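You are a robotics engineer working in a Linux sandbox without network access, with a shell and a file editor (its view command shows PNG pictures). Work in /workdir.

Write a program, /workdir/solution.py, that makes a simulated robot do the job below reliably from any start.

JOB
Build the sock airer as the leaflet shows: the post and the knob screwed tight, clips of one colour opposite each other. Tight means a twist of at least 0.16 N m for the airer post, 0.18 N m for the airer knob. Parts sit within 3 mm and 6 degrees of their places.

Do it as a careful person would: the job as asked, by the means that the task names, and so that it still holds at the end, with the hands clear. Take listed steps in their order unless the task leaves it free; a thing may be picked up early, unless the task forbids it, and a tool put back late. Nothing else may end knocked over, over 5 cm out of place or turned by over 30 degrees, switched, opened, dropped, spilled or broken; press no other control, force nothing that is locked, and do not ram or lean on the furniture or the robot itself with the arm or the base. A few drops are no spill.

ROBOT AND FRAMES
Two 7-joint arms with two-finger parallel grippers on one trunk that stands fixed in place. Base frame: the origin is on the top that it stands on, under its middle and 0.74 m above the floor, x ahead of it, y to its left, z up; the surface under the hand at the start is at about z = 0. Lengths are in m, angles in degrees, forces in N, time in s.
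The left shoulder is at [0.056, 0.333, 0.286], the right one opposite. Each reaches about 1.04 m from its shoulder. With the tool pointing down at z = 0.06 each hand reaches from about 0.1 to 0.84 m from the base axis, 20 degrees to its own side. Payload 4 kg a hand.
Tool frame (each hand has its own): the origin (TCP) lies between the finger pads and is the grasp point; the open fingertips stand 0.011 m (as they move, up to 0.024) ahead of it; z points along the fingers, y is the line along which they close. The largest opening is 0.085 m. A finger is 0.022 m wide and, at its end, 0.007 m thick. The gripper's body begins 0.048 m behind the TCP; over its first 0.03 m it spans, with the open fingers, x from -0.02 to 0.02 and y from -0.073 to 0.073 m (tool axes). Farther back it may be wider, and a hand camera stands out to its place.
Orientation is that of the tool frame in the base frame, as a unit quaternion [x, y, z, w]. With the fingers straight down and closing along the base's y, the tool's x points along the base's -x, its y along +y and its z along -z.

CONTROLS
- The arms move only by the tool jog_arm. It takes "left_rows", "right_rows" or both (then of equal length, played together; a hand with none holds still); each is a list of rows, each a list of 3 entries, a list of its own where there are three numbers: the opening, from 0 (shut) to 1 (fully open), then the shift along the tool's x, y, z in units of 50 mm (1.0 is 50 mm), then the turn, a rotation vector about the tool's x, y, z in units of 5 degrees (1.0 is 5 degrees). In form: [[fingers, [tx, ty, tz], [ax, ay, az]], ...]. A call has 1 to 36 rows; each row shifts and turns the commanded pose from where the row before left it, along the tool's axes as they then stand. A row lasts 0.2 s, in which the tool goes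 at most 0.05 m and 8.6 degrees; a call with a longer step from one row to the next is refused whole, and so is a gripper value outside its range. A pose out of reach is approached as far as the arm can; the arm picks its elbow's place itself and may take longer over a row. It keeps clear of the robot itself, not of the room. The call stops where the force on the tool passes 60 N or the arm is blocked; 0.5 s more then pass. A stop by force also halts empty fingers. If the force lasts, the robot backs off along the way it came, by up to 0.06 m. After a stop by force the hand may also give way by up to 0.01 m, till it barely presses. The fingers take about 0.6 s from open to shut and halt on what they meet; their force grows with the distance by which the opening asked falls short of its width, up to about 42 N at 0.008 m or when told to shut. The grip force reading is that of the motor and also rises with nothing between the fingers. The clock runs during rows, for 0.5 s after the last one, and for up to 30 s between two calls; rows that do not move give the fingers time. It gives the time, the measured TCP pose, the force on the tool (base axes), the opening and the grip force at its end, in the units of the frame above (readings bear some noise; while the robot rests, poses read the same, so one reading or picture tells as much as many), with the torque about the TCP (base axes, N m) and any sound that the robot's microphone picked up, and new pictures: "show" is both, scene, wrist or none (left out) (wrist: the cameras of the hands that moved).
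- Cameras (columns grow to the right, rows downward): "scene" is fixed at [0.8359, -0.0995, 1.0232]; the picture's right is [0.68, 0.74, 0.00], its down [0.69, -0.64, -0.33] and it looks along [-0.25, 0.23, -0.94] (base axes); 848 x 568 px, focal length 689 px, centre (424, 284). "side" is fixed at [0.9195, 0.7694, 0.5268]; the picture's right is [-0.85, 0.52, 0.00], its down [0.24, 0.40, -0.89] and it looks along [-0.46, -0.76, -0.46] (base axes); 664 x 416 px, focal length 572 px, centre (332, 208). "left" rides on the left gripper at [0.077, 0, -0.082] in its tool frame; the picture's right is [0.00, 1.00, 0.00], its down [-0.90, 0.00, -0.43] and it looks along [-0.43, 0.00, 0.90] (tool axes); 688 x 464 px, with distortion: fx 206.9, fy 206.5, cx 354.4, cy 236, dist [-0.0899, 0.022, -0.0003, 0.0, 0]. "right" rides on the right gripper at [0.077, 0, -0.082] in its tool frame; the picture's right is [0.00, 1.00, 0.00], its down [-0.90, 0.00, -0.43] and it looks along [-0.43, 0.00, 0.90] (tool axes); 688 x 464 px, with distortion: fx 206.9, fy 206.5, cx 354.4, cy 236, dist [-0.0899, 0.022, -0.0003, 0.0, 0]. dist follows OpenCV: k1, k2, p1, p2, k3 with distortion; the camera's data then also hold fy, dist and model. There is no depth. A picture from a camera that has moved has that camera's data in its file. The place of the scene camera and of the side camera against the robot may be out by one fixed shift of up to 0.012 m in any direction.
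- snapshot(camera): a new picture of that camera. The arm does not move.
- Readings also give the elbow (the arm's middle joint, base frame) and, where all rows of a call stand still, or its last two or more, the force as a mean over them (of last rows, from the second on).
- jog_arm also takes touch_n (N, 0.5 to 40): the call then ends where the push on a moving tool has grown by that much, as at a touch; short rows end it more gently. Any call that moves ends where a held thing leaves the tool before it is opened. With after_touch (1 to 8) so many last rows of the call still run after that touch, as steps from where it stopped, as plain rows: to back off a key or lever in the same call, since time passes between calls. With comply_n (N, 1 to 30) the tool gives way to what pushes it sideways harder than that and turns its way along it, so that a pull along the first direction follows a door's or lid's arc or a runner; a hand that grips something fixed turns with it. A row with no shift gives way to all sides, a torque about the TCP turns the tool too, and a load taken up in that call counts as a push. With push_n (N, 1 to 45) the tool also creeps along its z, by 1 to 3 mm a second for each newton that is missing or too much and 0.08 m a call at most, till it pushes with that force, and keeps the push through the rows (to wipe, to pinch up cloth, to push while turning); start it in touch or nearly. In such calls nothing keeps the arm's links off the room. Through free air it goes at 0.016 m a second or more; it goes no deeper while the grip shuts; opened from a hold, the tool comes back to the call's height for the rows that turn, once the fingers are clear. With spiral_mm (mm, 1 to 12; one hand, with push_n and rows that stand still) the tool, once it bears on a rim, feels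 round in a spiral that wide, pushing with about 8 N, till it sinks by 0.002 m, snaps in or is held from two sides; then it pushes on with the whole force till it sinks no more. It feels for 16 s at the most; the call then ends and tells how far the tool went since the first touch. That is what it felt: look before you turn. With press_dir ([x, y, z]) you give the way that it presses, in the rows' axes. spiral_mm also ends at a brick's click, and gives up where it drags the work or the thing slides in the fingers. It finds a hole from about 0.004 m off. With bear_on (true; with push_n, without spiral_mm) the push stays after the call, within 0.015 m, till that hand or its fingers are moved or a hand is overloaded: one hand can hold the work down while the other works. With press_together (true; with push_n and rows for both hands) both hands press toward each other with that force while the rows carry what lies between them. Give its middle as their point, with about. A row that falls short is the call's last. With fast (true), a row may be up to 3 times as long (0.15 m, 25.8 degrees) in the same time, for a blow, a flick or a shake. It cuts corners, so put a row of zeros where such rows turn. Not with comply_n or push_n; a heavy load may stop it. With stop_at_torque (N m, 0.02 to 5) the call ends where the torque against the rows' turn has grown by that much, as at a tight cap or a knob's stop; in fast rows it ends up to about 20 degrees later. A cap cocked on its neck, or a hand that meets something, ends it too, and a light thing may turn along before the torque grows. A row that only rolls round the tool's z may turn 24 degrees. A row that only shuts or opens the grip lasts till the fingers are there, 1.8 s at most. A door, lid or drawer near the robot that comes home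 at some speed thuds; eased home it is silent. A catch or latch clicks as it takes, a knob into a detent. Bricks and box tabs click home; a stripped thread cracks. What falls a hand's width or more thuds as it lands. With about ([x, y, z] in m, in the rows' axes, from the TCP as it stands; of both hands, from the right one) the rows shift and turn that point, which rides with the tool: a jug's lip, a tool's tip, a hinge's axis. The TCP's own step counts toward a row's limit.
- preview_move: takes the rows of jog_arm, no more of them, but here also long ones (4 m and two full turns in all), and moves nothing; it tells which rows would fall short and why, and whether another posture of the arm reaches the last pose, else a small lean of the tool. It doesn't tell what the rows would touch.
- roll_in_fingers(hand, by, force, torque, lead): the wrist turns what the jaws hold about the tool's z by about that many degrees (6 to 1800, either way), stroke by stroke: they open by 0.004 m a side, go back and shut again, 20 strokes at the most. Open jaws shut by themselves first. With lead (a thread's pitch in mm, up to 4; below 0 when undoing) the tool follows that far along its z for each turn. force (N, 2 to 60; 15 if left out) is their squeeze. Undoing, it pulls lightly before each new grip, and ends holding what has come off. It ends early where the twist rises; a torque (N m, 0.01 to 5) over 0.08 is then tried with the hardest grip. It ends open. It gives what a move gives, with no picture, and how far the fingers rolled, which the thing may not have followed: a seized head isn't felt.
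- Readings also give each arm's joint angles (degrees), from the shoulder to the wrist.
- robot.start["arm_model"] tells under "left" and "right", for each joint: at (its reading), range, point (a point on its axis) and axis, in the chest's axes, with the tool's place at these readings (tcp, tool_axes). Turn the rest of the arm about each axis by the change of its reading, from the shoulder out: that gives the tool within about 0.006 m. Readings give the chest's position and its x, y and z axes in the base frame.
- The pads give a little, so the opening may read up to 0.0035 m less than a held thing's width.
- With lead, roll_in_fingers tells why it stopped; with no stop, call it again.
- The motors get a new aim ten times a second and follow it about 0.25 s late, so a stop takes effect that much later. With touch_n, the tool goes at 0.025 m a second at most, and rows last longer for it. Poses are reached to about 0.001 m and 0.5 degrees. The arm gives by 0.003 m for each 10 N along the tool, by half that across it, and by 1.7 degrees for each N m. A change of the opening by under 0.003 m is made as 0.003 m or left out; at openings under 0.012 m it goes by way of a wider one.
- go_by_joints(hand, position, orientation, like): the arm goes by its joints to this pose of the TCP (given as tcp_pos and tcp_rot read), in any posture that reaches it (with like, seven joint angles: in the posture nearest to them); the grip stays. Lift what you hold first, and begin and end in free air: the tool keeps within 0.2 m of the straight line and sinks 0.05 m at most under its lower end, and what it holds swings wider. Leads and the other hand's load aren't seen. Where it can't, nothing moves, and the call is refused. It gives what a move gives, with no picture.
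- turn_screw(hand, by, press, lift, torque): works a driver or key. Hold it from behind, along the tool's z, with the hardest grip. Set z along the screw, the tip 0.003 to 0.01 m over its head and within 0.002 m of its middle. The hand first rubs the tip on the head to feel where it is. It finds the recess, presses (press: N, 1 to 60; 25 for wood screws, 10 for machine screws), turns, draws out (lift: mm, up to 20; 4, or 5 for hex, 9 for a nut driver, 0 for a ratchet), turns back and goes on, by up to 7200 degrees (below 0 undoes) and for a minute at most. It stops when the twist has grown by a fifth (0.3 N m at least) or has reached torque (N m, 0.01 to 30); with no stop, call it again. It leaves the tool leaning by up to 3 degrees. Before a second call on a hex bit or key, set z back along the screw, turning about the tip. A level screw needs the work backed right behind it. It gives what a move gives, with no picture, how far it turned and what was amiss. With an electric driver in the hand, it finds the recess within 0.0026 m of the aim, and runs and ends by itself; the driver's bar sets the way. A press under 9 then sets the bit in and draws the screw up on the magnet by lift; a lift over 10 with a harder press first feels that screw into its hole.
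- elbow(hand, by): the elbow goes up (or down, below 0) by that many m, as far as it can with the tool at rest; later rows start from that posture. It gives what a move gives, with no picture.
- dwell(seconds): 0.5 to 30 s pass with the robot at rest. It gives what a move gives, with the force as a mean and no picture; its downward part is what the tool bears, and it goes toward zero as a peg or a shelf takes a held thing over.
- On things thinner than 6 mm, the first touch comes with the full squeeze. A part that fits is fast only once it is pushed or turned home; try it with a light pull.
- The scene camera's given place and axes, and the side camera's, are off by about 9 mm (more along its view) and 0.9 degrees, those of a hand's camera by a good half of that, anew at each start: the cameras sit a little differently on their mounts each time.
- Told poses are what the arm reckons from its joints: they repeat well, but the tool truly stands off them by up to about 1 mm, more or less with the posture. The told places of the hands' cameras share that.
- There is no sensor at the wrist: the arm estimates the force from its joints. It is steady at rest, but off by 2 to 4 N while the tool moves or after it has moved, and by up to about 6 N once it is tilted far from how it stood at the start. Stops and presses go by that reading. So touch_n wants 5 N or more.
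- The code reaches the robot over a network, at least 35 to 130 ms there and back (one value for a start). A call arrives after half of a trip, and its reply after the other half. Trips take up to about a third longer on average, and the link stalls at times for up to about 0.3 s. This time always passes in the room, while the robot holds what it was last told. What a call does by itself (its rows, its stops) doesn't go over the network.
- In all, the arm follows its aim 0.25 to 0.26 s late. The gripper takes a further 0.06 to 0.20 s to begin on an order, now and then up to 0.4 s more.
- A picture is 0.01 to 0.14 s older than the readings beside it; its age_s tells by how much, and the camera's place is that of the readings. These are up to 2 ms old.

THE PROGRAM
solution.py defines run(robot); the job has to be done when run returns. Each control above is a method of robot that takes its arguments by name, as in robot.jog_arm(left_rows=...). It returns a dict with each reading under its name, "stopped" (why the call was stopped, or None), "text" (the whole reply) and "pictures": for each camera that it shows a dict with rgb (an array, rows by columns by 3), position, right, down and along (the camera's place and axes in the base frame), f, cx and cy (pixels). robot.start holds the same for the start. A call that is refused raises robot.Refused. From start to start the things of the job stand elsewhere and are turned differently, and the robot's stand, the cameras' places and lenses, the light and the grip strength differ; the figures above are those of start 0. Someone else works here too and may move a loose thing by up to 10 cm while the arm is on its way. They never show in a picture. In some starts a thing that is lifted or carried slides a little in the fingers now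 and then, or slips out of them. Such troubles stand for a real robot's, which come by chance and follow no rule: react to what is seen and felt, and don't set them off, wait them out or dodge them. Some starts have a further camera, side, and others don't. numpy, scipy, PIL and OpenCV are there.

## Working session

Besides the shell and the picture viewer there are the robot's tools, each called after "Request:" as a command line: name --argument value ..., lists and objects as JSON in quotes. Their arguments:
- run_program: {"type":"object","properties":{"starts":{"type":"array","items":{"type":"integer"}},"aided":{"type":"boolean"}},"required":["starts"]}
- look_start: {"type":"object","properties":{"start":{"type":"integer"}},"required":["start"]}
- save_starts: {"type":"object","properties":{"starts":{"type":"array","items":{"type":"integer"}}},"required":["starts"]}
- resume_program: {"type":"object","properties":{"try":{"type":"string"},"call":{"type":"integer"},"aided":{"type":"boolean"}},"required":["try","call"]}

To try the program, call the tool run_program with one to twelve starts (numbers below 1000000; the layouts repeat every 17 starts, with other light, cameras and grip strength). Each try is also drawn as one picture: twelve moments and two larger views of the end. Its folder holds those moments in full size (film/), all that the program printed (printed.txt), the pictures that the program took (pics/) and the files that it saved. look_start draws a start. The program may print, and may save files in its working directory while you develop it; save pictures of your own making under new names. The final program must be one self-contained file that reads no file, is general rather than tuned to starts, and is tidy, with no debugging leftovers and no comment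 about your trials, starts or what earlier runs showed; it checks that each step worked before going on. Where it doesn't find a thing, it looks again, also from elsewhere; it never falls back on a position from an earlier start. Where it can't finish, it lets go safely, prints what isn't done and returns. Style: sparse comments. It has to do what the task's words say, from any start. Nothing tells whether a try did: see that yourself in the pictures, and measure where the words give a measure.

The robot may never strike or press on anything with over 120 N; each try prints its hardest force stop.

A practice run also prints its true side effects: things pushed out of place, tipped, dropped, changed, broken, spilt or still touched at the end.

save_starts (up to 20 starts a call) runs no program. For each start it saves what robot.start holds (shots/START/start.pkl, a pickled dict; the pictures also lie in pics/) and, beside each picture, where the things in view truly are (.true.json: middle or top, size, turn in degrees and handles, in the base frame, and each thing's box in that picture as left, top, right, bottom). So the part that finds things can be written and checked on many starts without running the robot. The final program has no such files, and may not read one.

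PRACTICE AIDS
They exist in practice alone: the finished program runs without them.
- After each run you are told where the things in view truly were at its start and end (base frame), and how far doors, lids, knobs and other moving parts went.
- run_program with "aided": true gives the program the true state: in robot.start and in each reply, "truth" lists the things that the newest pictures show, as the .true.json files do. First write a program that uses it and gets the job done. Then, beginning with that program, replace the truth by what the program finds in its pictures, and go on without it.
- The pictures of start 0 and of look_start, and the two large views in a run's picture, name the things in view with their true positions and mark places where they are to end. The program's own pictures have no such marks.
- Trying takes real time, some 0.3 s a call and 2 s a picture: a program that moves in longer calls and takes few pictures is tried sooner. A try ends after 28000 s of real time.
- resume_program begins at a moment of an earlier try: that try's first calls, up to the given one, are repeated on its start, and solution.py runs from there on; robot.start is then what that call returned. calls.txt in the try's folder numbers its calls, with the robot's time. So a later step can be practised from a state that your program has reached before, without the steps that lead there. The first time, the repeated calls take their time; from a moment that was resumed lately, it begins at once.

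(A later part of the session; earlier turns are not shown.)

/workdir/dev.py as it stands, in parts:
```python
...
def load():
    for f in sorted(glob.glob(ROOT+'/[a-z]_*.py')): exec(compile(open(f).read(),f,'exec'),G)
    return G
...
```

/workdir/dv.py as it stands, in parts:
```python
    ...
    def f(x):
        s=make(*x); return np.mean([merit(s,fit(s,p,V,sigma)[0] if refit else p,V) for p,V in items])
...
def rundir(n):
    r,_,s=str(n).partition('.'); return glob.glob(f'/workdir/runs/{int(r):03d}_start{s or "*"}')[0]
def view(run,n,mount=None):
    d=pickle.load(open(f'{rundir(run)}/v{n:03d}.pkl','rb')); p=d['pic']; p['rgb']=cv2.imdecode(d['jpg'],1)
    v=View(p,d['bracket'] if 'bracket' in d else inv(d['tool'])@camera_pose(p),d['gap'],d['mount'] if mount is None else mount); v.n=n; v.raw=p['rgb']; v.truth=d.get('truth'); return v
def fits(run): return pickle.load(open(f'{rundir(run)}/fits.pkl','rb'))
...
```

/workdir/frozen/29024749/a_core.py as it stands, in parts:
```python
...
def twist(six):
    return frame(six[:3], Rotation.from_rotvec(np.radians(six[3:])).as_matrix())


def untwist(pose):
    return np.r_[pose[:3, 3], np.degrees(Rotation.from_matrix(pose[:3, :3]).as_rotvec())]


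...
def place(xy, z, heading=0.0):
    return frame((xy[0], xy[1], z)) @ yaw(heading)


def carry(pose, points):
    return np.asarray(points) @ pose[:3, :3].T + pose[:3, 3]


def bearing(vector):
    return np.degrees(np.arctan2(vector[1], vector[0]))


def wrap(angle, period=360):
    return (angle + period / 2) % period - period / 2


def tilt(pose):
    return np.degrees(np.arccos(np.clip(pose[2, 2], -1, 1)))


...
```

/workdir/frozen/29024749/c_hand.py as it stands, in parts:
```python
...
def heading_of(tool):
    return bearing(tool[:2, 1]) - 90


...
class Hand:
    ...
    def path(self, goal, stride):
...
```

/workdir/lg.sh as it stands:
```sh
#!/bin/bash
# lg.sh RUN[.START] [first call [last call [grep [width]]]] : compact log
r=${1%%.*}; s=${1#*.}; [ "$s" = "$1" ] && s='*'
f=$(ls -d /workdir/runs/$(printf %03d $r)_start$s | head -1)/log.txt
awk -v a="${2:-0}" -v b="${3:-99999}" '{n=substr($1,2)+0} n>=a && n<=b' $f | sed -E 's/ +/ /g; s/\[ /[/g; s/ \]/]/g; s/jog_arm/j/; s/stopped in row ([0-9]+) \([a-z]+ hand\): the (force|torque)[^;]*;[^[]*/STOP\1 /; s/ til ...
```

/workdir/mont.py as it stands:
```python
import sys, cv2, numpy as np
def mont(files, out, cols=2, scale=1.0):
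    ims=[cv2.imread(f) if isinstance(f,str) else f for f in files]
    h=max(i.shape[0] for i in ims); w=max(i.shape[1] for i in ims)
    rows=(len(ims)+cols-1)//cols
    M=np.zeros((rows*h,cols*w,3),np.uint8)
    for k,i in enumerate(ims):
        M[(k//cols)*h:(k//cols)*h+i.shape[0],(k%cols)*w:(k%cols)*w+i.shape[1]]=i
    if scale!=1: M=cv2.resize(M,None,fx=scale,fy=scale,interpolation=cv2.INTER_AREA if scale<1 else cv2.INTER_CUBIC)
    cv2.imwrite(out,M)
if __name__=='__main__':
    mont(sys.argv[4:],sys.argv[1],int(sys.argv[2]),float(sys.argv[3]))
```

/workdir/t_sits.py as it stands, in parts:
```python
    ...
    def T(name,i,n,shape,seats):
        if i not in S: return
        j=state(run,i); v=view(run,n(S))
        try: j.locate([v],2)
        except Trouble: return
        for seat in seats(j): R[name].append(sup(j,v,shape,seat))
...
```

```bash
cd /workdir && ./lg.sh 34.28 0 92 'fit' 175 | head -60; python3 dv.py 34.28 12 13 14 19 20 -20
```

```text
[6 t9 p1] fit FOOT [1] 0.80 [507.3 -28.62 -5.37] hd 0.00 d [-1.2 -2.12 -5.37 0. 0. 0.]
[9 t13 p2] fit HUB [2] 1.00 [493.97 -301.92 -3.15] hd -3.61 d [-2.19 -4.09 -7.15 0. 0. -3.61]
[9 t13 p2] fit POST [2] 0.63 [519.23 -376.58 14.93] tilt 86.92 hd 169.01 d [0.21 6.51 1.72 4.71 -0.08 -0.25]
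[9 t13 p2] fit POST [2] 0.27 [430.53 -363.12 14.96] tilt 86.94 hd -6.08 d [-0.2 -2.93 -5.49 -0.26 -0.06 0.01]
[9 t13 p2] fit POST [2] 0.19 [464.33 -364.19 4.36] hd 0.00 d [-16.47 -9.71 0.36 0. 0. 0.]
[13 t17 p3] fit HUB [3] 1.00 [494.06 -302.81 -2.32] hd -3.71 d [0.15 -0.88 -6.32 0. 0. -0.1]
[17 t21 p4] fit HUB [4] 1.00 [494.34 -303.96 -1.22] hd -3.79 d [0.49 -2.01 -5.22 0. 0. -0.18]
[20 t28 p5] fit HUB [5] 1.00 [491.28 -301.18 -0.47] hd -3.75 d [-2.73 0.57 -4.47 0. 0. -0.14]
[23 t30 p6] fit HUB [6] 1.00 [490.61 -300.27 -1.02] hd -3.55 d [-3.46 1.44 -5.02 0. 0. 0.06]
[27 t34 p7] fit HUB [7] 1.00 [491.11 -301.12 -0.97] hd -3.75 d [-2.91 0.61 -4.97 0. 0. -0.14]
[27 t34 p7] fit HUB [3, 4, 5, 6, 7] 0.90 [492.7 -302.38 4.] hd -4.20 d [0.11 -0.25 -0. 0. 0. -0.59] mount [-0.42 -1.24 -4.68 -0.63 -0.32 0.36]
[31 t40 p8] fit FOOT [8] 0.76 [503.45 -28.35 -0.31] hd 0.00 d [-3.85 0.27 -0.31 0. 0. 0.]
[31 t40 p8] fit FOOT [8] 0.75 [503.45 -28.35 -0.31] hd 0.00 d [-3.85 0.27 -0.31 0. 0. 0.]
[31 t40 p8] fit FOOT [8] 0.75 [503.45 -28.35 -0.31] hd 0.00 d [-3.85 0.27 -0.31 0. 0. 0.]
[31 t40 p8] fit FOOT [8] 0.75 [503.44 -28.35 -0.31] hd 0.00 d [-0.16 0.27 -0.31 0. 0. 0.]
[35 t45 p9] fit POST [9] 0.70 [515.89 -376.2 15.42] tilt 87.48 hd 169.01 d [-0.33 3.17 0.74 1.4 0.48 -0.07]
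[35 t45 p9] fit POST [9] 0.38 [431.54 -361.09 15.15] tilt 87.10 hd -9.51 d [-0.13 -2.14 -0.53 0.05 0.1 -0.]
[35 t45 p9] fit POST [9] 0.16 [487.53 -369.46 4.02] hd 0.00 d [9.34 -7.39 0.02 0. 0. 0.]
[39 t50 p10] fit POST [10] 0.68 [516.93 -379.39 15.85] tilt 88.12 hd 168.56 d [-0.5 2.94 -1.6 0.35 0.63 -0.02]
[45 t58 p11] fit POST [11] 0.69 [517.97 -379.55 17.11] tilt 88.12 hd 168.56 d [-1.29 -0.04 -1. -0. 0. -0.]
[55 t79 p12] fit POST [12] 0.37 [615.69 -115.12 106.95] tilt 1.08 hd 110.10 d [-0.37 -0.95 -0.16 -0.77 0.1 -0.]
[55 t79 p12] fit POST [12] 0.40 [615.55 -114.29 103.01] tilt 1.41 hd 110.11 d [0.48 -1.08 -4.1 -0.85 -1.05 -0.01]
[55 t79 p12] fit POST [12] 0.36 [612.7 -109.67 105.92] tilt 4.32 hd 110.13 d [5.78 -0. -1.17 0.11 -4.51 0.01]
[55 t79 p12] fit POST [12] 0.33 [600.9 -78.39 117.96] tilt 29.52 hd 110.33 d [13.91 0.37 1.9 0.14 -9.72 0.02]
[55 t79 p12] fit POST [12] 0.39 [616.83 -119.56 103.62] tilt 12.65 hd 110.05 d [23.32 -0.6 -0.53 0.39 -7.55 0.05]
[55 t79 p12] fit FOOT [12] 0.83 [512.43 -30.72 -0.32] hd 0.00 d [8.98 -2.37 -0.32 0. 0. 0.]
[58 t82 p13] fit POST [13] 0.38 [483.6 -169.04 108.23] tilt 0.31 hd 110.28 d [-0.46 -0.51 -0.02 -0.26 0.21 0.]
[58 t82 p13] fit POST [13] 0.46 [482.41 -166.94 100.94] tilt 0.73 hd 110.27 d [1.92 -0.13 -7.31 -0.1 -0.69 -0.01]
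[58 t82 p13] fit POST [13] 0.46 [482.41 -166.94 100.94] tilt 0.73 hd 110.27 d [1.92 -0.13 -7.31 -0.1 -0.69 -0.01]
[58 t82 p13] fit POST [13] 0.34 [469.04 -129.07 117.42] tilt 26.05 hd 109.96 d [15.98 -0.47 -0.74 -0.02 -6.03 -0.07]
[58 t82 p13] fit POST [13] 0.29 [485.9 -174.39 109.32] tilt 12.16 hd 110.44 d [20.54 -0.96 3.24 -0.39 -7.81 -0.11]
[58 t82 p13] fit FOOT [13] 0.65 [513.06 -35.18 -0.19] hd 0.00 d [0.63 -4.46 -0.19 0. 0. 0.]
[58 t82 p13] fit FOOT [13] 0.67 [513.04 -35.3 -0.09] hd 0.00 d [0.61 -4.59 -0.09 0. 0. 0.]
[58 t82 p13] fit FOOT [13] 0.67 [513.04 -35.3 -0.09] hd 0.00 d [0.61 -4.59 -0.09 0. 0. 0.]
[58 t82 p13] fit FOOT [13] 0.66 [513.05 -35.29 -0.08] hd 0.00 d [0.62 -1.72 -0.08 0. 0. 0.]
[63 t91 p14] fit POST [14] 0.48 [512.29 -35.64 46.8] tilt 0.15 hd 110.28 d [0.13 -0.06 -0.03 -0.02 -0.08 0.]
[63 t91 p14] fit POST [14] 0.47 [512.13 -35.31 45.81] tilt 0.16 hd 110.28 d [0.49 -0.03 -1.02 0. -0.09 -0.]
[63 t91 p14] fit POST [14] 0.46 [510.99 -30.61 50.36] tilt 4.70 hd 110.21 d [5.28 -0.59 3.55 -0.28 -4.89 -0.08]
[63 t91 p14] fit POST [14] 0.48 [497.82 5.78 58.92] tilt 26.29 hd 109.86 d [16.24 -0.56 1.66 -0.13 -6.48 -0.09]
[63 t91 p14] fit POST [14] 0.43 [514.43 -40.79 39.38] tilt 7.88 hd 110.41 d [26.72 -0.5 -3.75 -0.09 -12.31 -0.17]
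[63 t91 p14] fit FOOT [12, 13, 14] 0.55 [513.06 -33.68 -0.86] hd 0.00 d [0.01 1.5 -0.86 0. 0. 0.]
[66 t94 p15] fit POST [15] 0.44 [513.01 -33.51 46.54] tilt 0.14 hd 110.30 d [0.03 -0.03 0.04 -0.01 -0.01 -0.]
[66 t94 p15] fit POST [15] 0.46 [513.16 -33.87 47.08] tilt 0.58 hd 110.30 d [-0.36 -0.05 0.58 -0.04 0.48 0.01]
[66 t94 p15] fit POST [15] 0.44 [511.84 -28.8 50.9] tilt 5.14 hd 110.21 d [4.84 -0.56 4.4 -0.3 -5.24 -0.09]
[66 t94 p15] fit POST [15] 0.38 [498.16 10.16 54.77] tilt 26.53 hd 109.85 d [16.94 -0.95 -2.74 -0.32 -6.63 -0.11]
[66 t94 p15] fit POST [15] 0.42 [520.26 -49.99 40.3] tilt 17.00 hd 110.60 d [14.54 -1.27 -6.87 -0.31 -3.09 -0.05]
[66 t94 p15] fit FOOT [12, 13, 15] 0.50 [513.01 -34.48 -0.01] hd 0.00 d [-0.05 -0.8 -0.01 0. 0. 0.]
[75 t104 p16] fit POST [16] 0.39 [625.42 -120.17 106.83] tilt 0.53 hd 110.34 d [0.94 -1.31 0.11 -0.66 -0.31 -0.]
[75 t104 p16] fit POST [16] 0.38 [624.17 -117.9 102.52] tilt 0.41 hd 110.33 d [3.52 -0.93 -4.18 -0.46 -0.53 -0.]
[75 t104 p16] fit POST [16] 0.45 [622.93 -115.19 105.78] tilt 2.70 hd 110.29 d [6.49 -0.7 -0.91 -0.37 -2.96 -0.05]
[75 t104 p16] fit POST [16] 0.37 [609.74 -78.69 111.31] tilt 25.03 hd 109.91 d [14.94 -0.72 -5.78 -0.2 -5.31 -0.08]
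[75 t104 p16] fit POST [16] 0.27 [627.91 -127.93 111.08] tilt 14.15 hd 110.58 d [20.99 -1.09 6.72 -0.46 -6.12 -0.11]
[75 t104 p16] fit FOOT [16] 0.82 [512.5 -30.57 -0.16] hd 0.00 d [-0.56 3.1 -0.16 0. 0. 0.]
[79 t108 p17] fit POST [17] 0.35 [482.6 -168.19 106.66] tilt 0.04 hd 109.99 d [-0.17 0.94 -0.02 0.33 0.07 0.02]
[79 t108 p17] fit POST [17] 0.38 [482.86 -168.51 107.58] tilt 0.74 hd 109.98 d [-0.56 0.8 0.89 0.28 -0.64 0.]
[79 t108 p17] fit POST [17] 0.47 [485.57 -173.65 106.14] tilt 4.06 hd 110.04 d [-6.32 0.02 -0.55 -0.04 4.15 0.09]
[79 t108 p17] fit POST [17] 0.36 [470.41 -130.21 114.63] tilt 23.85 hd 109.59 d [10.25 -0.29 -1.62 0.07 -3.75 -0.09]
[79 t108 p17] fit POST [17] 0.35 [488.31 -180.39 113.58] tilt 17.52 hd 110.27 d [14.39 -0.44 7.74 -0.12 -2.38 -0.05]
[79 t108 p17] fit FOOT [17] 0.75 [513.61 -34.45 -0.24] hd 0.00 d [1.11 -3.88 -0.24 0. 0. 0.]
[79 t108 p17] fit FOOT [17] 0.75 [513.6 -34.51 -0.19] hd 0.00 d [1.1 -3.94 -0.19 0. 0. 0.]
```

View /workdir/view/a.png

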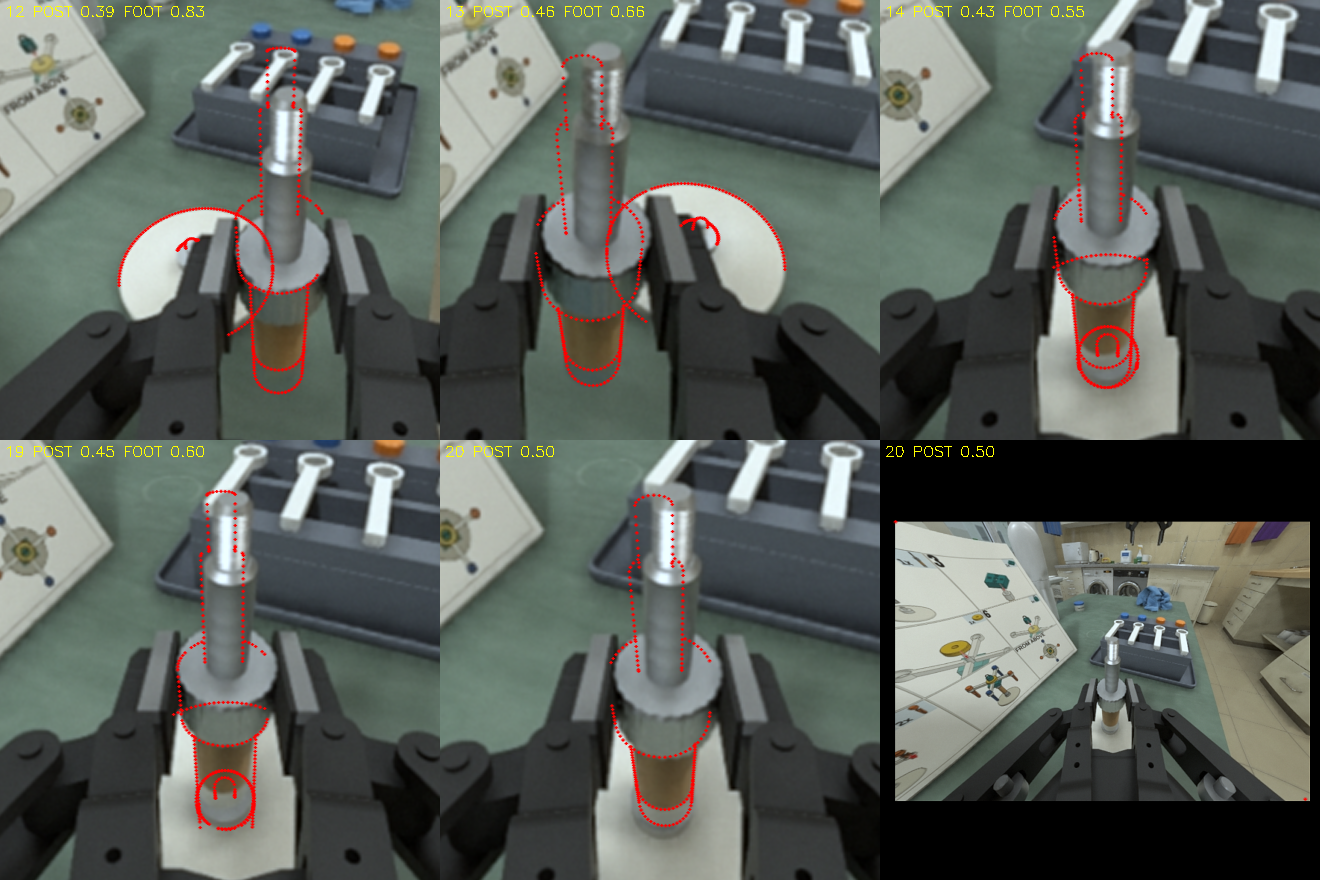

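```bash
cd /workdir && grep -h 'mount' runs/03[234]_*/log.txt | sed -E 's/ +/ /g; s/.*\] ([01]\.[0-9]+) .*mount/\1/' | sort | head -12; cat > t_cal.py <<'E'
from t_sits import *
run=sys.argv[1]; F=fits(run)
name,ns,p,s,guess=[f for f in F if len(f[1])==5][int(sys.argv[2]) if len(sys.argv)>2 else 0]
V=[view(run,n,np.zeros(6)) for n in ns]; m=view(run,ns[-1]+1).mount if 0 else pickle.load(open(f'{rundir(run)}/v{ns[-1]+1:03d}.pkl','rb'))['mount'].copy()
print(s,m,p[:3,3])
for i in range(5):
    p,s=fit(HUB,p,V,(5,5,.3,0,0,5),mount=m); print(round(s,3),m,p[:3,3],bearing(p[:2,0]))
for v in V:
    q,s=fit(HUB,p,[v],(5,5,5,0,0,5)); print(s,untwist(inv(p)@q),v.told[:3,3])
print([x for x in V[0].truth if x['name']=='airer hub'],[x for x in V[-1].truth if x['name']=='airer hub'])
E
python3 t_cal.py 34.28
```

```text
0.87 [ 1.12 2.41 1.17 -0.15 0.48 -0.71]
0.88 [ 0.52 5.06 4.22 -0.09 -0.14 0.7 ]
0.88 [ 3.57 -0.41 10.04 0.15 -0.02 0.27]
0.88 [-1.57 1.38 -5.5 -0.06 -0.03 0.76]
0.88 [-2.73 -0.98 -1.22 -0.38 -0.03 -0.17]
0.89 [ 0.9 -3.67 -1.79 0. -0. -0.2 ]
0.89 [ 1.75 -2.28 5.51 -0.42 -0.06 0.38]
0.89 [-2.86 -4.38 -4.83 -0.22 0.31 -0.4 ]
0.90 [ 0.04 -3.36 5.69 -0.13 0.56 -0.37]
0.90 [ 0.64 -3.63 -2.17 0.02 0.03 0.27]
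0.90 [ 0.71 1.46 -4.69 0.41 0.07 0.35]
0.90 [ 1.01 -4.09 -2.04 -0.1 -0.01 -0.24]
0.899074074074074 [-0.42 -1.24 -4.68 -0.63 -0.32  0.36] [ 492.7  -302.38    4.  ]
0.899 [-0.42 -1.24 -4.67 -0.63 -0.32  0.36] [ 492.7  -302.38    4.  ] -4.202214719444211
0.899 [-0.42 -1.24 -4.67 -0.63 -0.32  0.36] [ 492.7  -302.38    4.  ] -4.202189740596194
0.899 [-0.42 -1.24 -4.67 -0.63 -0.32  0.36] [ 492.7  -302.38    4.  ] -4.202216833190048
0.899 [-0.42 -1.24 -4.67 -0.63 -0.32  0.36] [ 492.7  -302.38    3.99] -4.202214302386441
0.899 [-0.42 -1.24 -4.67 -0.63 -0.32  0.36] [ 492.7  -302.38    3.99] -4.2021761317016635
1.0 [-0.31 -0.37 -1.36  0.    0.    0.06] [ 488.7 -225.   292.5]
1.0 [ 0.1  -0.16 -0.34  0.    0.   -0.02] [ 489.6 -224.1  182. ]
1.0 [ 0.13 -0.21  0.45  0.    0.    0.02] [ 497.8 -378.8  181.2]
1.0 [-0.5   1.99 -0.07  0.    0.    0.2 ] [ 498.9 -378.8  292.2]
1.0 [-0.06 -0.08  0.2   0.    0.   -0.06] [ 429.4 -384.3  237. ]
[{'name': 'airer hub', 'centre': [0.493, -0.303, 0.014], 'size': [0.056, 0.056, 0.02], 'yaw': -3.0, 'tilt': 0, 'foot_top_z': [0.004, 0.024]}] [{'name': 'airer hub', 'centre': [0.493, -0.303, 0.014], 'size': [0.056, 0.056, 0.02], 'yaw': -3.0, 'tilt': 0, 'foot_top_z': [0.004, 0.024]}]
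```

```bash
cd /workdir && ./lg.sh 34.28 8 32 ' j |go_by|elbow' 175; ./lg.sh 34.45 8 32 ' j |go_by|elbow|mount' 175; python3 t_cal.py 34.45 | tail -7; sed -n 18,28p runs/034_start28/calls.txt | cut -c1-200; python3 - <<'E'
import pickle
for n in range(3,9):
    d=pickle.load(open(f'/workdir/runs/034_start28/v{n:03d}.pkl','rb')); print(n,{k:v for k,v in d['pic'].items() if k in('age_s','position')},d['joints'])
E
```

```text
[10 t15 p2] j r 3 [495.5 -302.2 234.2] F [-0.3, -0.5, 1.1] Tz -0.11 w 85.30 q [-7 22 -14 94 6 65 86] 
[11 t16 p2] j r 2 [494.7 -302. 210.3] F [0.8, -1.3, 0.6] Tz -0.16 w 85.30 q [-7 24 -14 96 6 61 85] 
[14 t18 p3] j r 2 [495.5 -302.4 210.4] F [0.4, -1.4, 0.1] Tz -0.13 w 85.30 q [-7 24 -14 96 6 61 85] 
[15 t20 p3] j r 4 [495.5 -301.7 99.9] F [0.6, -2.1, 1.2] Tz -0.21 w 85.30 q [-4 33 -11 105 9 43 83] 
[18 t26 p4] j r 23 [492.5 -302.3 99.7] F [-0.2, -1.3, 0.1] Tz -0.22 w 85.30 q [29 36 38 107 -30 47 -61] 
[21 t29 p5] j r 4 [492.8 -303.1 210.8] F [0.5, -0.9, 2.2] Tz -0.09 w 85.30 q [34 26 44 98 -20 64 -69] 
[24 t32 p6] j r 3 [423. -308.2 209.8] F [1.1, -0.9, 1.5] Tz -0.09 w 85.30 q [40 17 46 111 -14 58 -72] 
[25 t33 p6] j r 3 [423.6 -308.6 154.7] F [0.6, -0.8, 1.6] Tz -0.12 w 85.30 q [37 23 45 116 -21 49 -66] 
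[28 t36 p7] j r 4 [423.9 -308.4 235.8] F [-0.7, -0.7, 1.1] Tz -0.14 w 85.30 q [42 15 48 108 -13 62 -74] 
[29 t39 p7] j r 11 [468.3 36.7 241.9] F [0.5, -0.8, 2.0] Tz -0.11 w 85.30 q [59 38 33 70 -20 78 -88] 
[32 t43 p8] j r 9 [508.9 -242.2 241.5] F [1.1, -0.3, 0.4] Tz -0.17 w 85.30 q [40 27 44 90 -20 70 -82] 
[10 t15 p2] j r 3 [494.2 -306.9 235.1] F [2.1, -2.0, 1.4] Tz -0.28 w 85.10 q [-9 22 -17 94 7 65 84] 
[11 t16 p2] j r 2 [494.4 -307.2 210.3] F [0.7, -1.0, 0.9] Tz -0.08 w 85.10 q [-9 24 -17 96 8 61 83] 
[14 t18 p3] j r 2 [495.3 -307. 210.4] F [1.3, -1.7, 1.2] Tz -0.14 w 85.10 q [-9 24 -17 96 8 61 83] 
[15 t19 p3] j r 4 [494. -307.5 99.9] F [0.4, -1.9, 1.4] Tz -0.10 w 85.10 q [-7 33 -15 105 12 43 80] 
[18 t26 p4] j r 23 [496.6 -304.8 100.2] F [1.5, -1.0, -0.1] Tz -0.27 w 85.10 q [27 36 35 106 -27 48 -64] 
[21 t29 p5] j r 4 [492.5 -306.9 209.6] F [2.8, -0.9, 0.5] Tz -0.16 w 85.10 q [32 26 42 99 -20 63 -70] 
[24 t31 p6] j r 3 [423.1 -310.9 210.] F [1.9, 0.0, 0.9] Tz -0.13 w 85.10 q [38 16 44 111 -14 58 -73] 
[25 t32 p6] j r 3 [423.6 -310.7 154.2] F [0.7, -0.8, 0.5] Tz -0.07 w 85.10 q [34 22 41 116 -20 49 -68] 
[27 t34 p7] fit HUB [3, 4, 5, 6, 7] 1.00 [493.87 -303.14 4.] hd -3.23 d [-0.03 0.11 -0. 0. 0. 0.32] mount [-1.53 -3.38 -2.75 -0.22 0.34 -0.15]
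[28 t35 p7] j r 4 [423.4 -310.1 235.9] F [2.3, -1.5, 2.0] Tz -0.03 w 85.10 q [38 14 44 108 -11 62 -76] 
[29 t38 p7] j r 11 [470.2 34.1 243.9] F [2.7, -1.0, 1.8] Tz -0.22 w 85.10 q [57 37 29 69 -18 78 -89] 
[32 t42 p8] j r 9 [507.9 -240.6 243.7] F [1.8, -1.1, 1.4] Tz -0.20 w 85.10 q [38 26 40 90 -18 70 -84] 
1.0 [-1.53 -3.39 -2.75 -0.22  0.34 -0.15] [ 493.87 -303.14    3.99] -3.231410805713851
1.0 [ 0.04 -0.3  -1.04  0.    0.    0.03] [ 490.3 -229.7  291.9]
1.0 [-0.01  0.06  0.11  0.    0.   -0.03] [ 490.4 -230.   181.8]
1.0 [ 0.03 -0.17  0.34  0.    0.   -0.02] [ 502.8 -381.7  182.2]
1.0 [ 0.01  0.22 -0.69  0.    0.    0.03] [ 497.3 -382.8  292. ]
1.0 [-0.01 -0.01 -0.    0.    0.    0.08] [ 429.3 -387.4  236.2]
[{'name': 'airer hub', 'centre': [0.493, -0.303, 0.014], 'size': [0.056, 0.056, 0.02], 'yaw': -3.0, 'tilt': 0, 'foot_top_z': [0.004, 0.024]}] [{'name': 'airer hub', 'centre': [0.493, -0.303, 0.014], 'size': [0.056, 0.056, 0.02], 'yaw': -3.0, 'tilt': 0, 'foot_top_z': [0.004, 0.024]}]
18 26.3 s jog_arm
19 27.5 s dwell
20 27.6 s snapshot
21 29.3 s jog_arm
22 30.5 s dwell
23 30.6 s snapshot
24 31.9 s jog_arm
25 33.0 s jog_arm
26 34.2 s dwell
27 34.3 s snapshot
28 36.0 s jog_arm
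3 {'position': array([ 0.4887, -0.225 ,  0.2925]), 'age_s': 0.121} [ -6.7  23.7 -14.3  96.1   6.3  61.3  85.1]
4 {'position': array([ 0.4896, -0.2241,  0.182 ]), 'age_s': 0.135} [ -4.   33.  -11.  104.9   9.   43.1  82.6]
5 {'position': array([ 0.4978, -0.3788,  0.1812]), 'age_s': 0.136} [ 29.2  35.8  38.3 107.3 -30.   47.1 -60.7]
6 {'position': array([ 0.4989, -0.3788,  0.2922]), 'age_s': 0.136} [ 34.   26.3  44.3  98.2 -20.1  63.8 -69.1]
7 {'position': array([ 0.4294, -0.3843,  0.237 ]), 'age_s': 0.107} [ 36.9  22.9  44.7 116.1 -21.3  49.1 -65.8]
8 {'position': array([ 0.5066, -0.0291,  0.3245]), 'age_s': 0.137} [ 59.   37.5  32.8  69.6 -19.5  78.3 -87.6]
```

```bash
cd /workdir && cat > t_cal2.py <<'E'
from t_sits import *
run=sys.argv[1]
m=pickle.load(open(f'{rundir(run)}/v009.pkl','rb'))['mount'].copy()
if len(sys.argv)>3: m=np.array(eval(sys.argv[3]),float)
for n in eval(sys.argv[2]):
    v=view(run,n,m); T={x['name']:x for x in v.truth if 'centre' in x}; out=f'{n} cam {v.told[:3,3].round(0)} hd {heading_of(v.tool):.0f} tilt {tilt(v.tool):.0f} '
    for name,shape,z in(('airer foot',FOOT,0),('airer hub',HUB,4)):
        if name not in T: continue
        g=place(1000*np.array(T[name]['centre']),z,T[name]['yaw']); p,s=fit(shape,g,[v],(9,9,.1,0,0,3*(shape is HUB)),(9,9,0,0,0,0))
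        if s>.55: out+=f' | {name[6:]} {s:.2f} {(p-g)[:2,3].round(1)}'
    print(out)
E
python3 t_cal2.py 34.28 'list(range(1,12))+[12,13,16,17]+list(range(21,34))'
```

```text
1 cam [463.  28. 317.] hd -45 tilt 180  | foot 0.80 [-0.8  1. ] | hub 0.81 [-4.6 -0.7]
2 cam [ 500. -243.  316.] hd -75 tilt 180  | foot 1.00 [4.5 5.6] | hub 1.00 [-0.5  1.2]
3 cam [ 489. -225.  292.] hd -85 tilt 180  | foot 1.00 [4.9 4.8] | hub 1.00 [-0.7  0.7]
4 cam [ 490. -224.  182.] hd -86 tilt 180  | hub 1.00 [-0.2  0.6]
5 cam [ 498. -379.  181.] hd -266 tilt 180  | hub 1.00 [-0.2  0.6]
6 cam [ 499. -379.  292.] hd -266 tilt 180  | foot 0.71 [3.5 8.6] | hub 1.00 [-0.7  2.6]
7 cam [ 429. -384.  237.] hd -266 tilt 180  | foot 0.71 [5.5 7.5] | hub 1.00 [-0.3  0.6]
8 cam [507. -29. 324.] hd -240 tilt 180  | foot 0.76 [-3.6  2.7]
9 cam [ 508. -318.  316.] hd 90 tilt 180  | foot 0.64 [2.1 7.8] | hub 1.00 [-1.7  3.4]
10 cam [ 445. -384.  188.] hd 75 tilt 180  | hub 1.00 [0.2 0.8]
11 cam [ 342. -343.  119.] hd -11 tilt 165  | foot 1.00 [13.1  9.2] | hub 0.93 [3.6 1.1]
12 cam [ 638. -180.  287.] hd -70 tilt 107  | foot 0.66 [ 5.6 -0. ]
13 cam [ 509. -234.  288.] hd -70 tilt 107  | foot 0.59 [ 6.  -4.6]
16 cam [ 651. -185.  295.] hd -70 tilt 108  | foot 0.66 [5.6 0.4]
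17 cam [ 508. -229.  300.] hd -70 tilt 110  | foot 0.64 [ 6.6 -3.7]
21 cam [517. -34. 346.] hd -75 tilt 180  | foot 0.82 [0.3 0.6]
22 cam [575. -11. 346.] hd -75 tilt 180  | foot 0.86 [-0.   1.3] | hub 1.00 [-4.3 -0.2]
23 cam [508. -28. 345.] hd -60 tilt 180  | foot 0.83 [0.  0.9] | hub 1.00 [-4.2  0.1]
24 cam [569.   5. 347.] hd -45 tilt 179  | foot 0.95 [-0.3  1.9] | hub 1.00 [-4.2  1.4]
25 cam [507. -28. 324.] hd -45 tilt 180  | foot 0.82 [0.  1.5] | hub 1.00 [-4.2  1.1]
26 cam [ 501. -242.  317.] hd -75 tilt 180  | hub 1.00 [-0.4  1.2]
27 cam [ 442. -156.  317.] hd -60 tilt 180  | foot 0.77 [2.1 0.4] | hub 1.00 [-2.1  0.6]
28 cam [ 460. -332.  317.] hd -90 tilt 180  | hub 1.00 [1.3 0.6]
29 cam [ 561. -242.  317.] hd -75 tilt 180  | hub 1.00 [-0.6  1.9]
30 cam [507. -28. 345.] hd -45 tilt 180  | foot 0.86 [-0.   1.2] | hub 1.00 [-4.2  0.6]
31 cam [557.  20. 345.] hd -45 tilt 180  | foot 0.95 [-0.5  2. ] | hub 1.00 [-4.3  1.4]
32 cam [508. -28. 325.] hd -45 tilt 180  | foot 0.83 [0.3 1.5] | hub 1.00 [-4.  1.]
33 cam [ 501. -243.  317.] hd -75 tilt 180  | foot 0.56 [4.5 5.6] | hub 1.00 [-0.4  1.1]
```

```bash
cd /workdir && cat > t_cal3.py <<'E'
from t_sits import *
import os
for d in sorted(glob.glob(sys.argv[1])):
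    run=d[5:8]+'.'+d.split('start')[1]
    if not os.path.exists(d+'/fits.pkl'): continue
    C=[f for f in fits(run) if len(f[1])>=5 and f[0]=='HUB']
    out=run
    for name,ns,p,s,_ in C:
        v=view(run,ns[0]); T={x['name']:x for x in v.truth if 'centre' in x}
        out+=f" | s {s:.2f} hd err {wrap(bearing(p[:2,0])-T['airer hub']['yaw'],90):5.1f}"
    ns=C[0][1]; m=pickle.load(open(f'{d}/v{ns[-1]+1:03d}.pkl','rb'))['mount']; R=[]
    for n in range(1,ns[-1]+3):
        v=view(run,n,m); T={x['name']:x for x in v.truth if 'centre' in x}
        for name,shape,z in(('airer foot',FOOT,0),('airer hub',HUB,4)):
            if name not in T: continue
            g=place(1000*np.array(T[name]['centre']),z,T[name]['yaw']); r=g[:2,3]-v.tool[:2,3]
            if norm(r)<150: continue
            p,s=fit(shape,g,[v],(9,9,.1,0,0,3*(shape is HUB)),(9,9,0,0,0,0))
            e=(p-g)[:2,3]
            if s>.6: R.append(np.degrees((r[0]*e[1]-r[1]*e[0])/(r@r)))
    print(out,'| roll',np.round(R,1))
E
python3 t_cal3.py 'runs/03[34]_*'
```

```text
033.22 | s 1.00 hd err   0.1 | s 0.91 hd err  -0.4 | roll [ 0.  -0.1]
033.23 | s 1.00 hd err  -0.4 | s 0.90 hd err  -0.5 | roll [-0.2 -0.2 -0.2 -0.1 -0.3 -0.3 -0.  -0.2]
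033.24 | s 1.00 hd err  -0.3 | s 0.89 hd err  -0.4 | roll [-0.2  0.   0.2  0.2  0.1  0.2]
033.26 | s 1.00 hd err   0.2 | s 0.92 hd err   0.3 | roll [ 0.1 -0.1  0.1  0.1 -0.   0.1]
033.27 | s 1.00 hd err   0.0 | s 0.88 hd err  -0.0 | roll [ 0.4 -0.  -0.  -0.1 -0.   0.   0. ]
033.29 | s 1.00 hd err   0.4 | s 0.90 hd err   0.1 | roll [ 0.4  0.3  0.2  0.2 -0.2  0.2]
033.31 | s 1.00 hd err   0.1 | roll [ 0.   0.   0.1 -0.1  0.1  0.1]
033.33 | s 1.00 hd err  -0.0 | s 0.91 hd err   0.0 | roll [-0.1 -0.1  0.1  0.1 -0.2 -0.2]
033.34 | s 1.00 hd err  -0.0 | roll [-0.4 -0.2  0.1 -0.  -0.3 -0. ]
033.37 | s 1.00 hd err  -0.3 | s 0.90 hd err  -0.5 | roll [ 0.1 -0.  -0.  -0.1]
033.45 | s 1.00 hd err  -0.2 | s 0.94 hd err  -0.3 | roll [ 0.4 -0.3 -0.2 -0.1 -0.2]
033.47 | s 1.00 hd err  -0.7 | s 0.92 hd err   0.5 | roll [-0.4 -0.1 -0.3 -0.2 -0.2]
034.22 | s 1.00 hd err   0.2 | s 0.90 hd err   0.2 | roll [-0.   0.2  0. ]
034.24 | s 1.00 hd err  -0.3 | s 0.90 hd err   0.4 | roll [-0.1  0.   0.2  0.1  0.1  0.3]
034.26 | s 1.00 hd err   0.0 | s 0.92 hd err   0.5 | roll [-0.1 -0.3 -0.  -0.1 -0.1 -0.1]
034.28 | s 0.90 hd err  -1.2 | roll [-0.9 -0.9 -1.  -0.6 -0.6 -0.6]
034.31 | s 1.00 hd err   0.1 | s 0.88 hd err  -0.1 | roll [ 0.   0.1  0.1 -0.1  0.1  0.1  0.1]
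034.34 | s 1.00 hd err   0.0 | s 0.88 hd err   0.0 | roll [-0.4 -0.1  0.1  0.1 -0.3  0. ]
034.35 | s 1.00 hd err  -0.3 | s 0.89 hd err   0.8 | roll [-0.2 -0.3 -0.2 -0.2 -0.1 -0.2]
034.36 | s 1.00 hd err   0.0 | s 0.90 hd err  -0.3 | roll [-0.1  0.  -0.1 -0.  -0.1]
034.37 | s 1.00 hd err  -0.2 | s 0.90 hd err  -0.6 | roll [ 0.2  0.  -0.  -0.1]
034.38 | s 1.00 hd err   0.1 | s 0.92 hd err   0.2 | roll [ 0.1 -0.1 -0.  -0.2 -0.1 -0.1  0.1 -0.1]
034.41 | s 1.00 hd err  -0.3 | s 0.90 hd err  -0.2 | roll [-0.  -0.2 -0.2 -0.1 -0.1  0.1 -0.2]
034.45 | s 1.00 hd err  -0.2 | s 0.94 hd err   0.0 | roll [ 0.3 -0.4 -0.2 -0.2 -0.4]
```

```bash
cd /workdir && cat > t_cal4.py <<'E'
from t_sits import *
import os
def calibrate(V,hub,among):
    mount=np.zeros(6)
    for span in (20,0):
        rows,aims=[np.c_[np.zeros((6,2)),np.diag(1/np.array([6,6,6,.6,.6,.6]))]],[-mount/(6,6,6,.6,.6,.6)]
        for v in V:
            v.pose=v.told@twist(mount)
            pose,s=fit(HUB,hub,[v],(15,15,12,0,0,5),(span,span,.9*span,0,0,0) if span else (3,3,0,0,0,0),among=among)
            top=carry(pose,(0,0,20)); local=carry(inv(v.pose),top)
            slopes=np.array([carry(v.pose@twist(u),local)-top for u in np.eye(6)]).T
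            doubt=norm(local)/300*np.array([1,1,norm(local)/130])
            rows.append(np.c_[-np.eye(3)[:,:2],slopes]/doubt[:,None]); aims.append((carry(hub,(0,0,20))-top)/doubt)
        A,b=np.concatenate(rows),np.concatenate(aims)
        x=np.linalg.lstsq(A,b,rcond=None)[0]; mount=mount+x[2:]; hub=place(hub[:2,3]+x[:2],hub[2,3],bearing(pose[:2,0]))
    return mount,np.abs(A@x-b)[6:].max()
for d in sorted(glob.glob(sys.argv[1])):
    run=d[5:8]+'.'+d.split('start')[1]
    C=[f for f in fits(run) if len(f[1])>=5 and f[0]=='HUB']
    for name,ns,p,s,g in C:
        old=pickle.load(open(f'{d}/v{ns[-1]+1:03d}.pkl','rb'))['mount']; V=[view(run,n,np.zeros(6)) for n in ns]
        among=[] if g[2,3]<50 else [(POST,place(g[:2,3],28))]
        new,res=calibrate(V,place(g[:2,3],g[2,3],bearing(g[:2,0])),among)
        def at(m,q): return carry(V[0].told@twist(m),carry(inv(V[0].told),carry(V[0].tool,q)))
        print(run,V[0].n,f'res {res:.1f}',new,'d',new-old,'tcp',(at(new,(0,0,15))-at(old,(0,0,15)))@V[0].tool[:3,:3],'far',(at(new,(77,0,243))-at(old,(77,0,243)))@V[0].tool[:3,:3])
E
python3 t_cal4.py 'runs/034_*'
```

```text
034.22 3 res 0.5 [-3.15 -3.8   1.68 -0.02 -0.22  0.05] d [-0.23  0.79 -0.35  0.22  0.08 -0.15] tcp [-0.2   0.01 -0.35] far [ 0.69 -0.17 -0.65]
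034.22 28 res 3.4 [ 1.7  -0.61  0.83 -0.53 -0.57  0.19] d [ 0.38 -2.61  1.26 -0.85 -0.13  0.42] tcp [ 0.41 -0.1   1.13] far [-2.96  0.75  2.26]
034.24 3 res 0.4 [-0.68 -1.34 -7.18 -0.1   0.42  0.18] d [ 2.13  1.77  0.26  0.35 -0.39 -0.11] tcp [-1.12  1.37 -0.05] far [ 0.27 -0.14 -0.49]
034.24 28 res 4.5 [-0.18 -7.52  0.14 -1.23  0.34 -0.61] d [-1.19 -3.43  2.18 -1.13  0.35 -0.37] tcp [ 0.3  -0.27  1.91] far [-4.2  -0.25  3.37]
034.26 3 res 0.4 [ 1.66 -2.16  5.28 -0.16 -0.02  0.21] d [-0.48  0.65 -0.17  0.2   0.16 -0.42] tcp [-0.18  0.07 -0.15] far [ 0.64 -0.67 -0.42]
034.26 29 res 3.7 [ 4.06 -3.48  1.43 -0.74 -0.11 -0.42] d [-0.95 -2.2   1.23 -0.72  0.26 -0.24] tcp [ 0.26 -0.29  1.09] far [-2.61 -0.22  2.03]
034.28 3 res 0.8 [-1.27  0.69 -5.05 -0.03 -0.05 -0.07] d [-0.85  1.93 -0.38  0.6   0.27 -0.43] tcp [-0.58 -0.07 -0.36] far [ 1.8  -0.51 -1.15]
034.31 3 res 0.5 [ 1.77  3.71  4.26 -0.37  0.23  0.04] d [ 0.24  0.77 -0.43  0.22 -0.06 -0.04] tcp [-0.14  0.14 -0.42] far [ 0.74 -0.13 -0.71]
034.31 28 res 2.7 [-0.29  3.55  4.81 -0.61  0.13  0.14] d [-0.8  -1.52  0.59 -0.52  0.27 -0.56] tcp [0.25 0.04 0.48] far [-1.82 -0.77  1.17]
034.34 3 res 0.6 [ 2.27 -3.8  -1.84  0.13  0.21  0.25] d [ 0.15  0.68 -0.22  0.2  -0.02 -0.22] tcp [-0.18  0.21 -0.22] far [ 0.62 -0.51 -0.49]
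034.34 28 res 3.0 [ 4.15 -2.31 11.04 -0.51 -0.21  0.43] d [ 0.58 -1.9   1.   -0.66 -0.19  0.16] tcp [0.18 0.1  0.83] far [-2.46 -0.03  1.71]
034.35 3 res 0.5 [1.95 1.98 8.42 0.06 0.12 0.28] d [-0.21  0.25 -0.28  0.09  0.09 -0.33] tcp [ 0.05  0.14 -0.23] far [ 0.43 -0.54 -0.36]
034.35 28 res 4.5 [-3.43 -7.78 -2.9  -1.3   0.49 -0.52] d [-0.57 -3.39  1.93 -1.08  0.18 -0.11] tcp [ 0.45 -0.13  1.73] far [-3.86  0.1   3.12]
034.36 3 res 0.5 [ 2.66 -2.65 -5.24  0.16  0.09 -0.19] d [ 0.09  0.33 -0.08  0.08 -0.04  0.18] tcp [-0.13 -0.08 -0.11] far [ 0.18  0.34 -0.22]
034.36 28 res 4.3 [ 1.46 -3.95 -3.96 -1.27 -0.05 -0.49] d [-1.38 -3.23  1.69 -1.02  0.41 -0.46] tcp [ 0.5  -0.29  1.53] far [-3.59 -0.39  2.85]
034.37 3 res 0.3 [ 1.92 -2.68  0.11 -0.01  0.11  0.18] d [ 0.08  0.5   0.03  0.15 -0.01 -0.13] tcp [-0.22  0.12  0.01] far [ 0.37 -0.29 -0.19]
034.37 28 res 4.0 [-0.11 -1.92 -2.87 -0.65  0.33 -0.17] d [-0.82 -3.37  1.81 -1.06  0.26 -0.52] tcp [ 0.49 -0.03  1.65] far [-3.73 -0.78  3.07]
034.38 3 res 0.5 [ 1.41 -2.42  5.7   0.29  0.16  0.04] d [ 0.04  0.05 -0.1   0.02 -0.02  0.01] tcp [ 0.03  0.   -0.09] far [ 0.09 -0.02 -0.11]
034.38 28 res 3.9 [-0.85 -3.41 -3.07 -1.12 -0.32 -0.97] d [-1.13 -2.97  1.62 -0.93  0.31  0.14] tcp [ 0.45 -0.53  1.48] far [-3.27  0.83  2.72]
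034.41 3 res 0.6 [ 4.78 -2.25 -4.8   0.43  0.22  0.03] d [-0.25  0.05 -0.11  0.02  0.05 -0.05] tcp [ 0.03 -0.12 -0.1 ] far [ 0.09 -0.12 -0.12]
034.41 28 res 3.8 [ 0.76 -3.91  5.44 -1.17  0.46 -0.42] d [-0.55 -2.33  1.79 -0.79  0.16 -0.31] tcp [ 0.03 -0.05  1.54] far [-3.13 -0.44  2.56]
034.45 3 res 0.6 [-1.02 -2.59 -2.75 -0.    0.19 -0.04] d [ 0.51  0.79  0.    0.22 -0.14  0.11] tcp [-0.35  0.16 -0.05] far [ 0.51  0.06 -0.34]
034.45 29 res 4.6 [ 0.74 -7.93 -3.85 -1.28  0.14 -0.64] d [-1.16 -3.76  1.85 -1.2   0.34 -0.32] tcp [ 0.62 -0.29  1.66] far [-4.16 -0.19  3.21]
```

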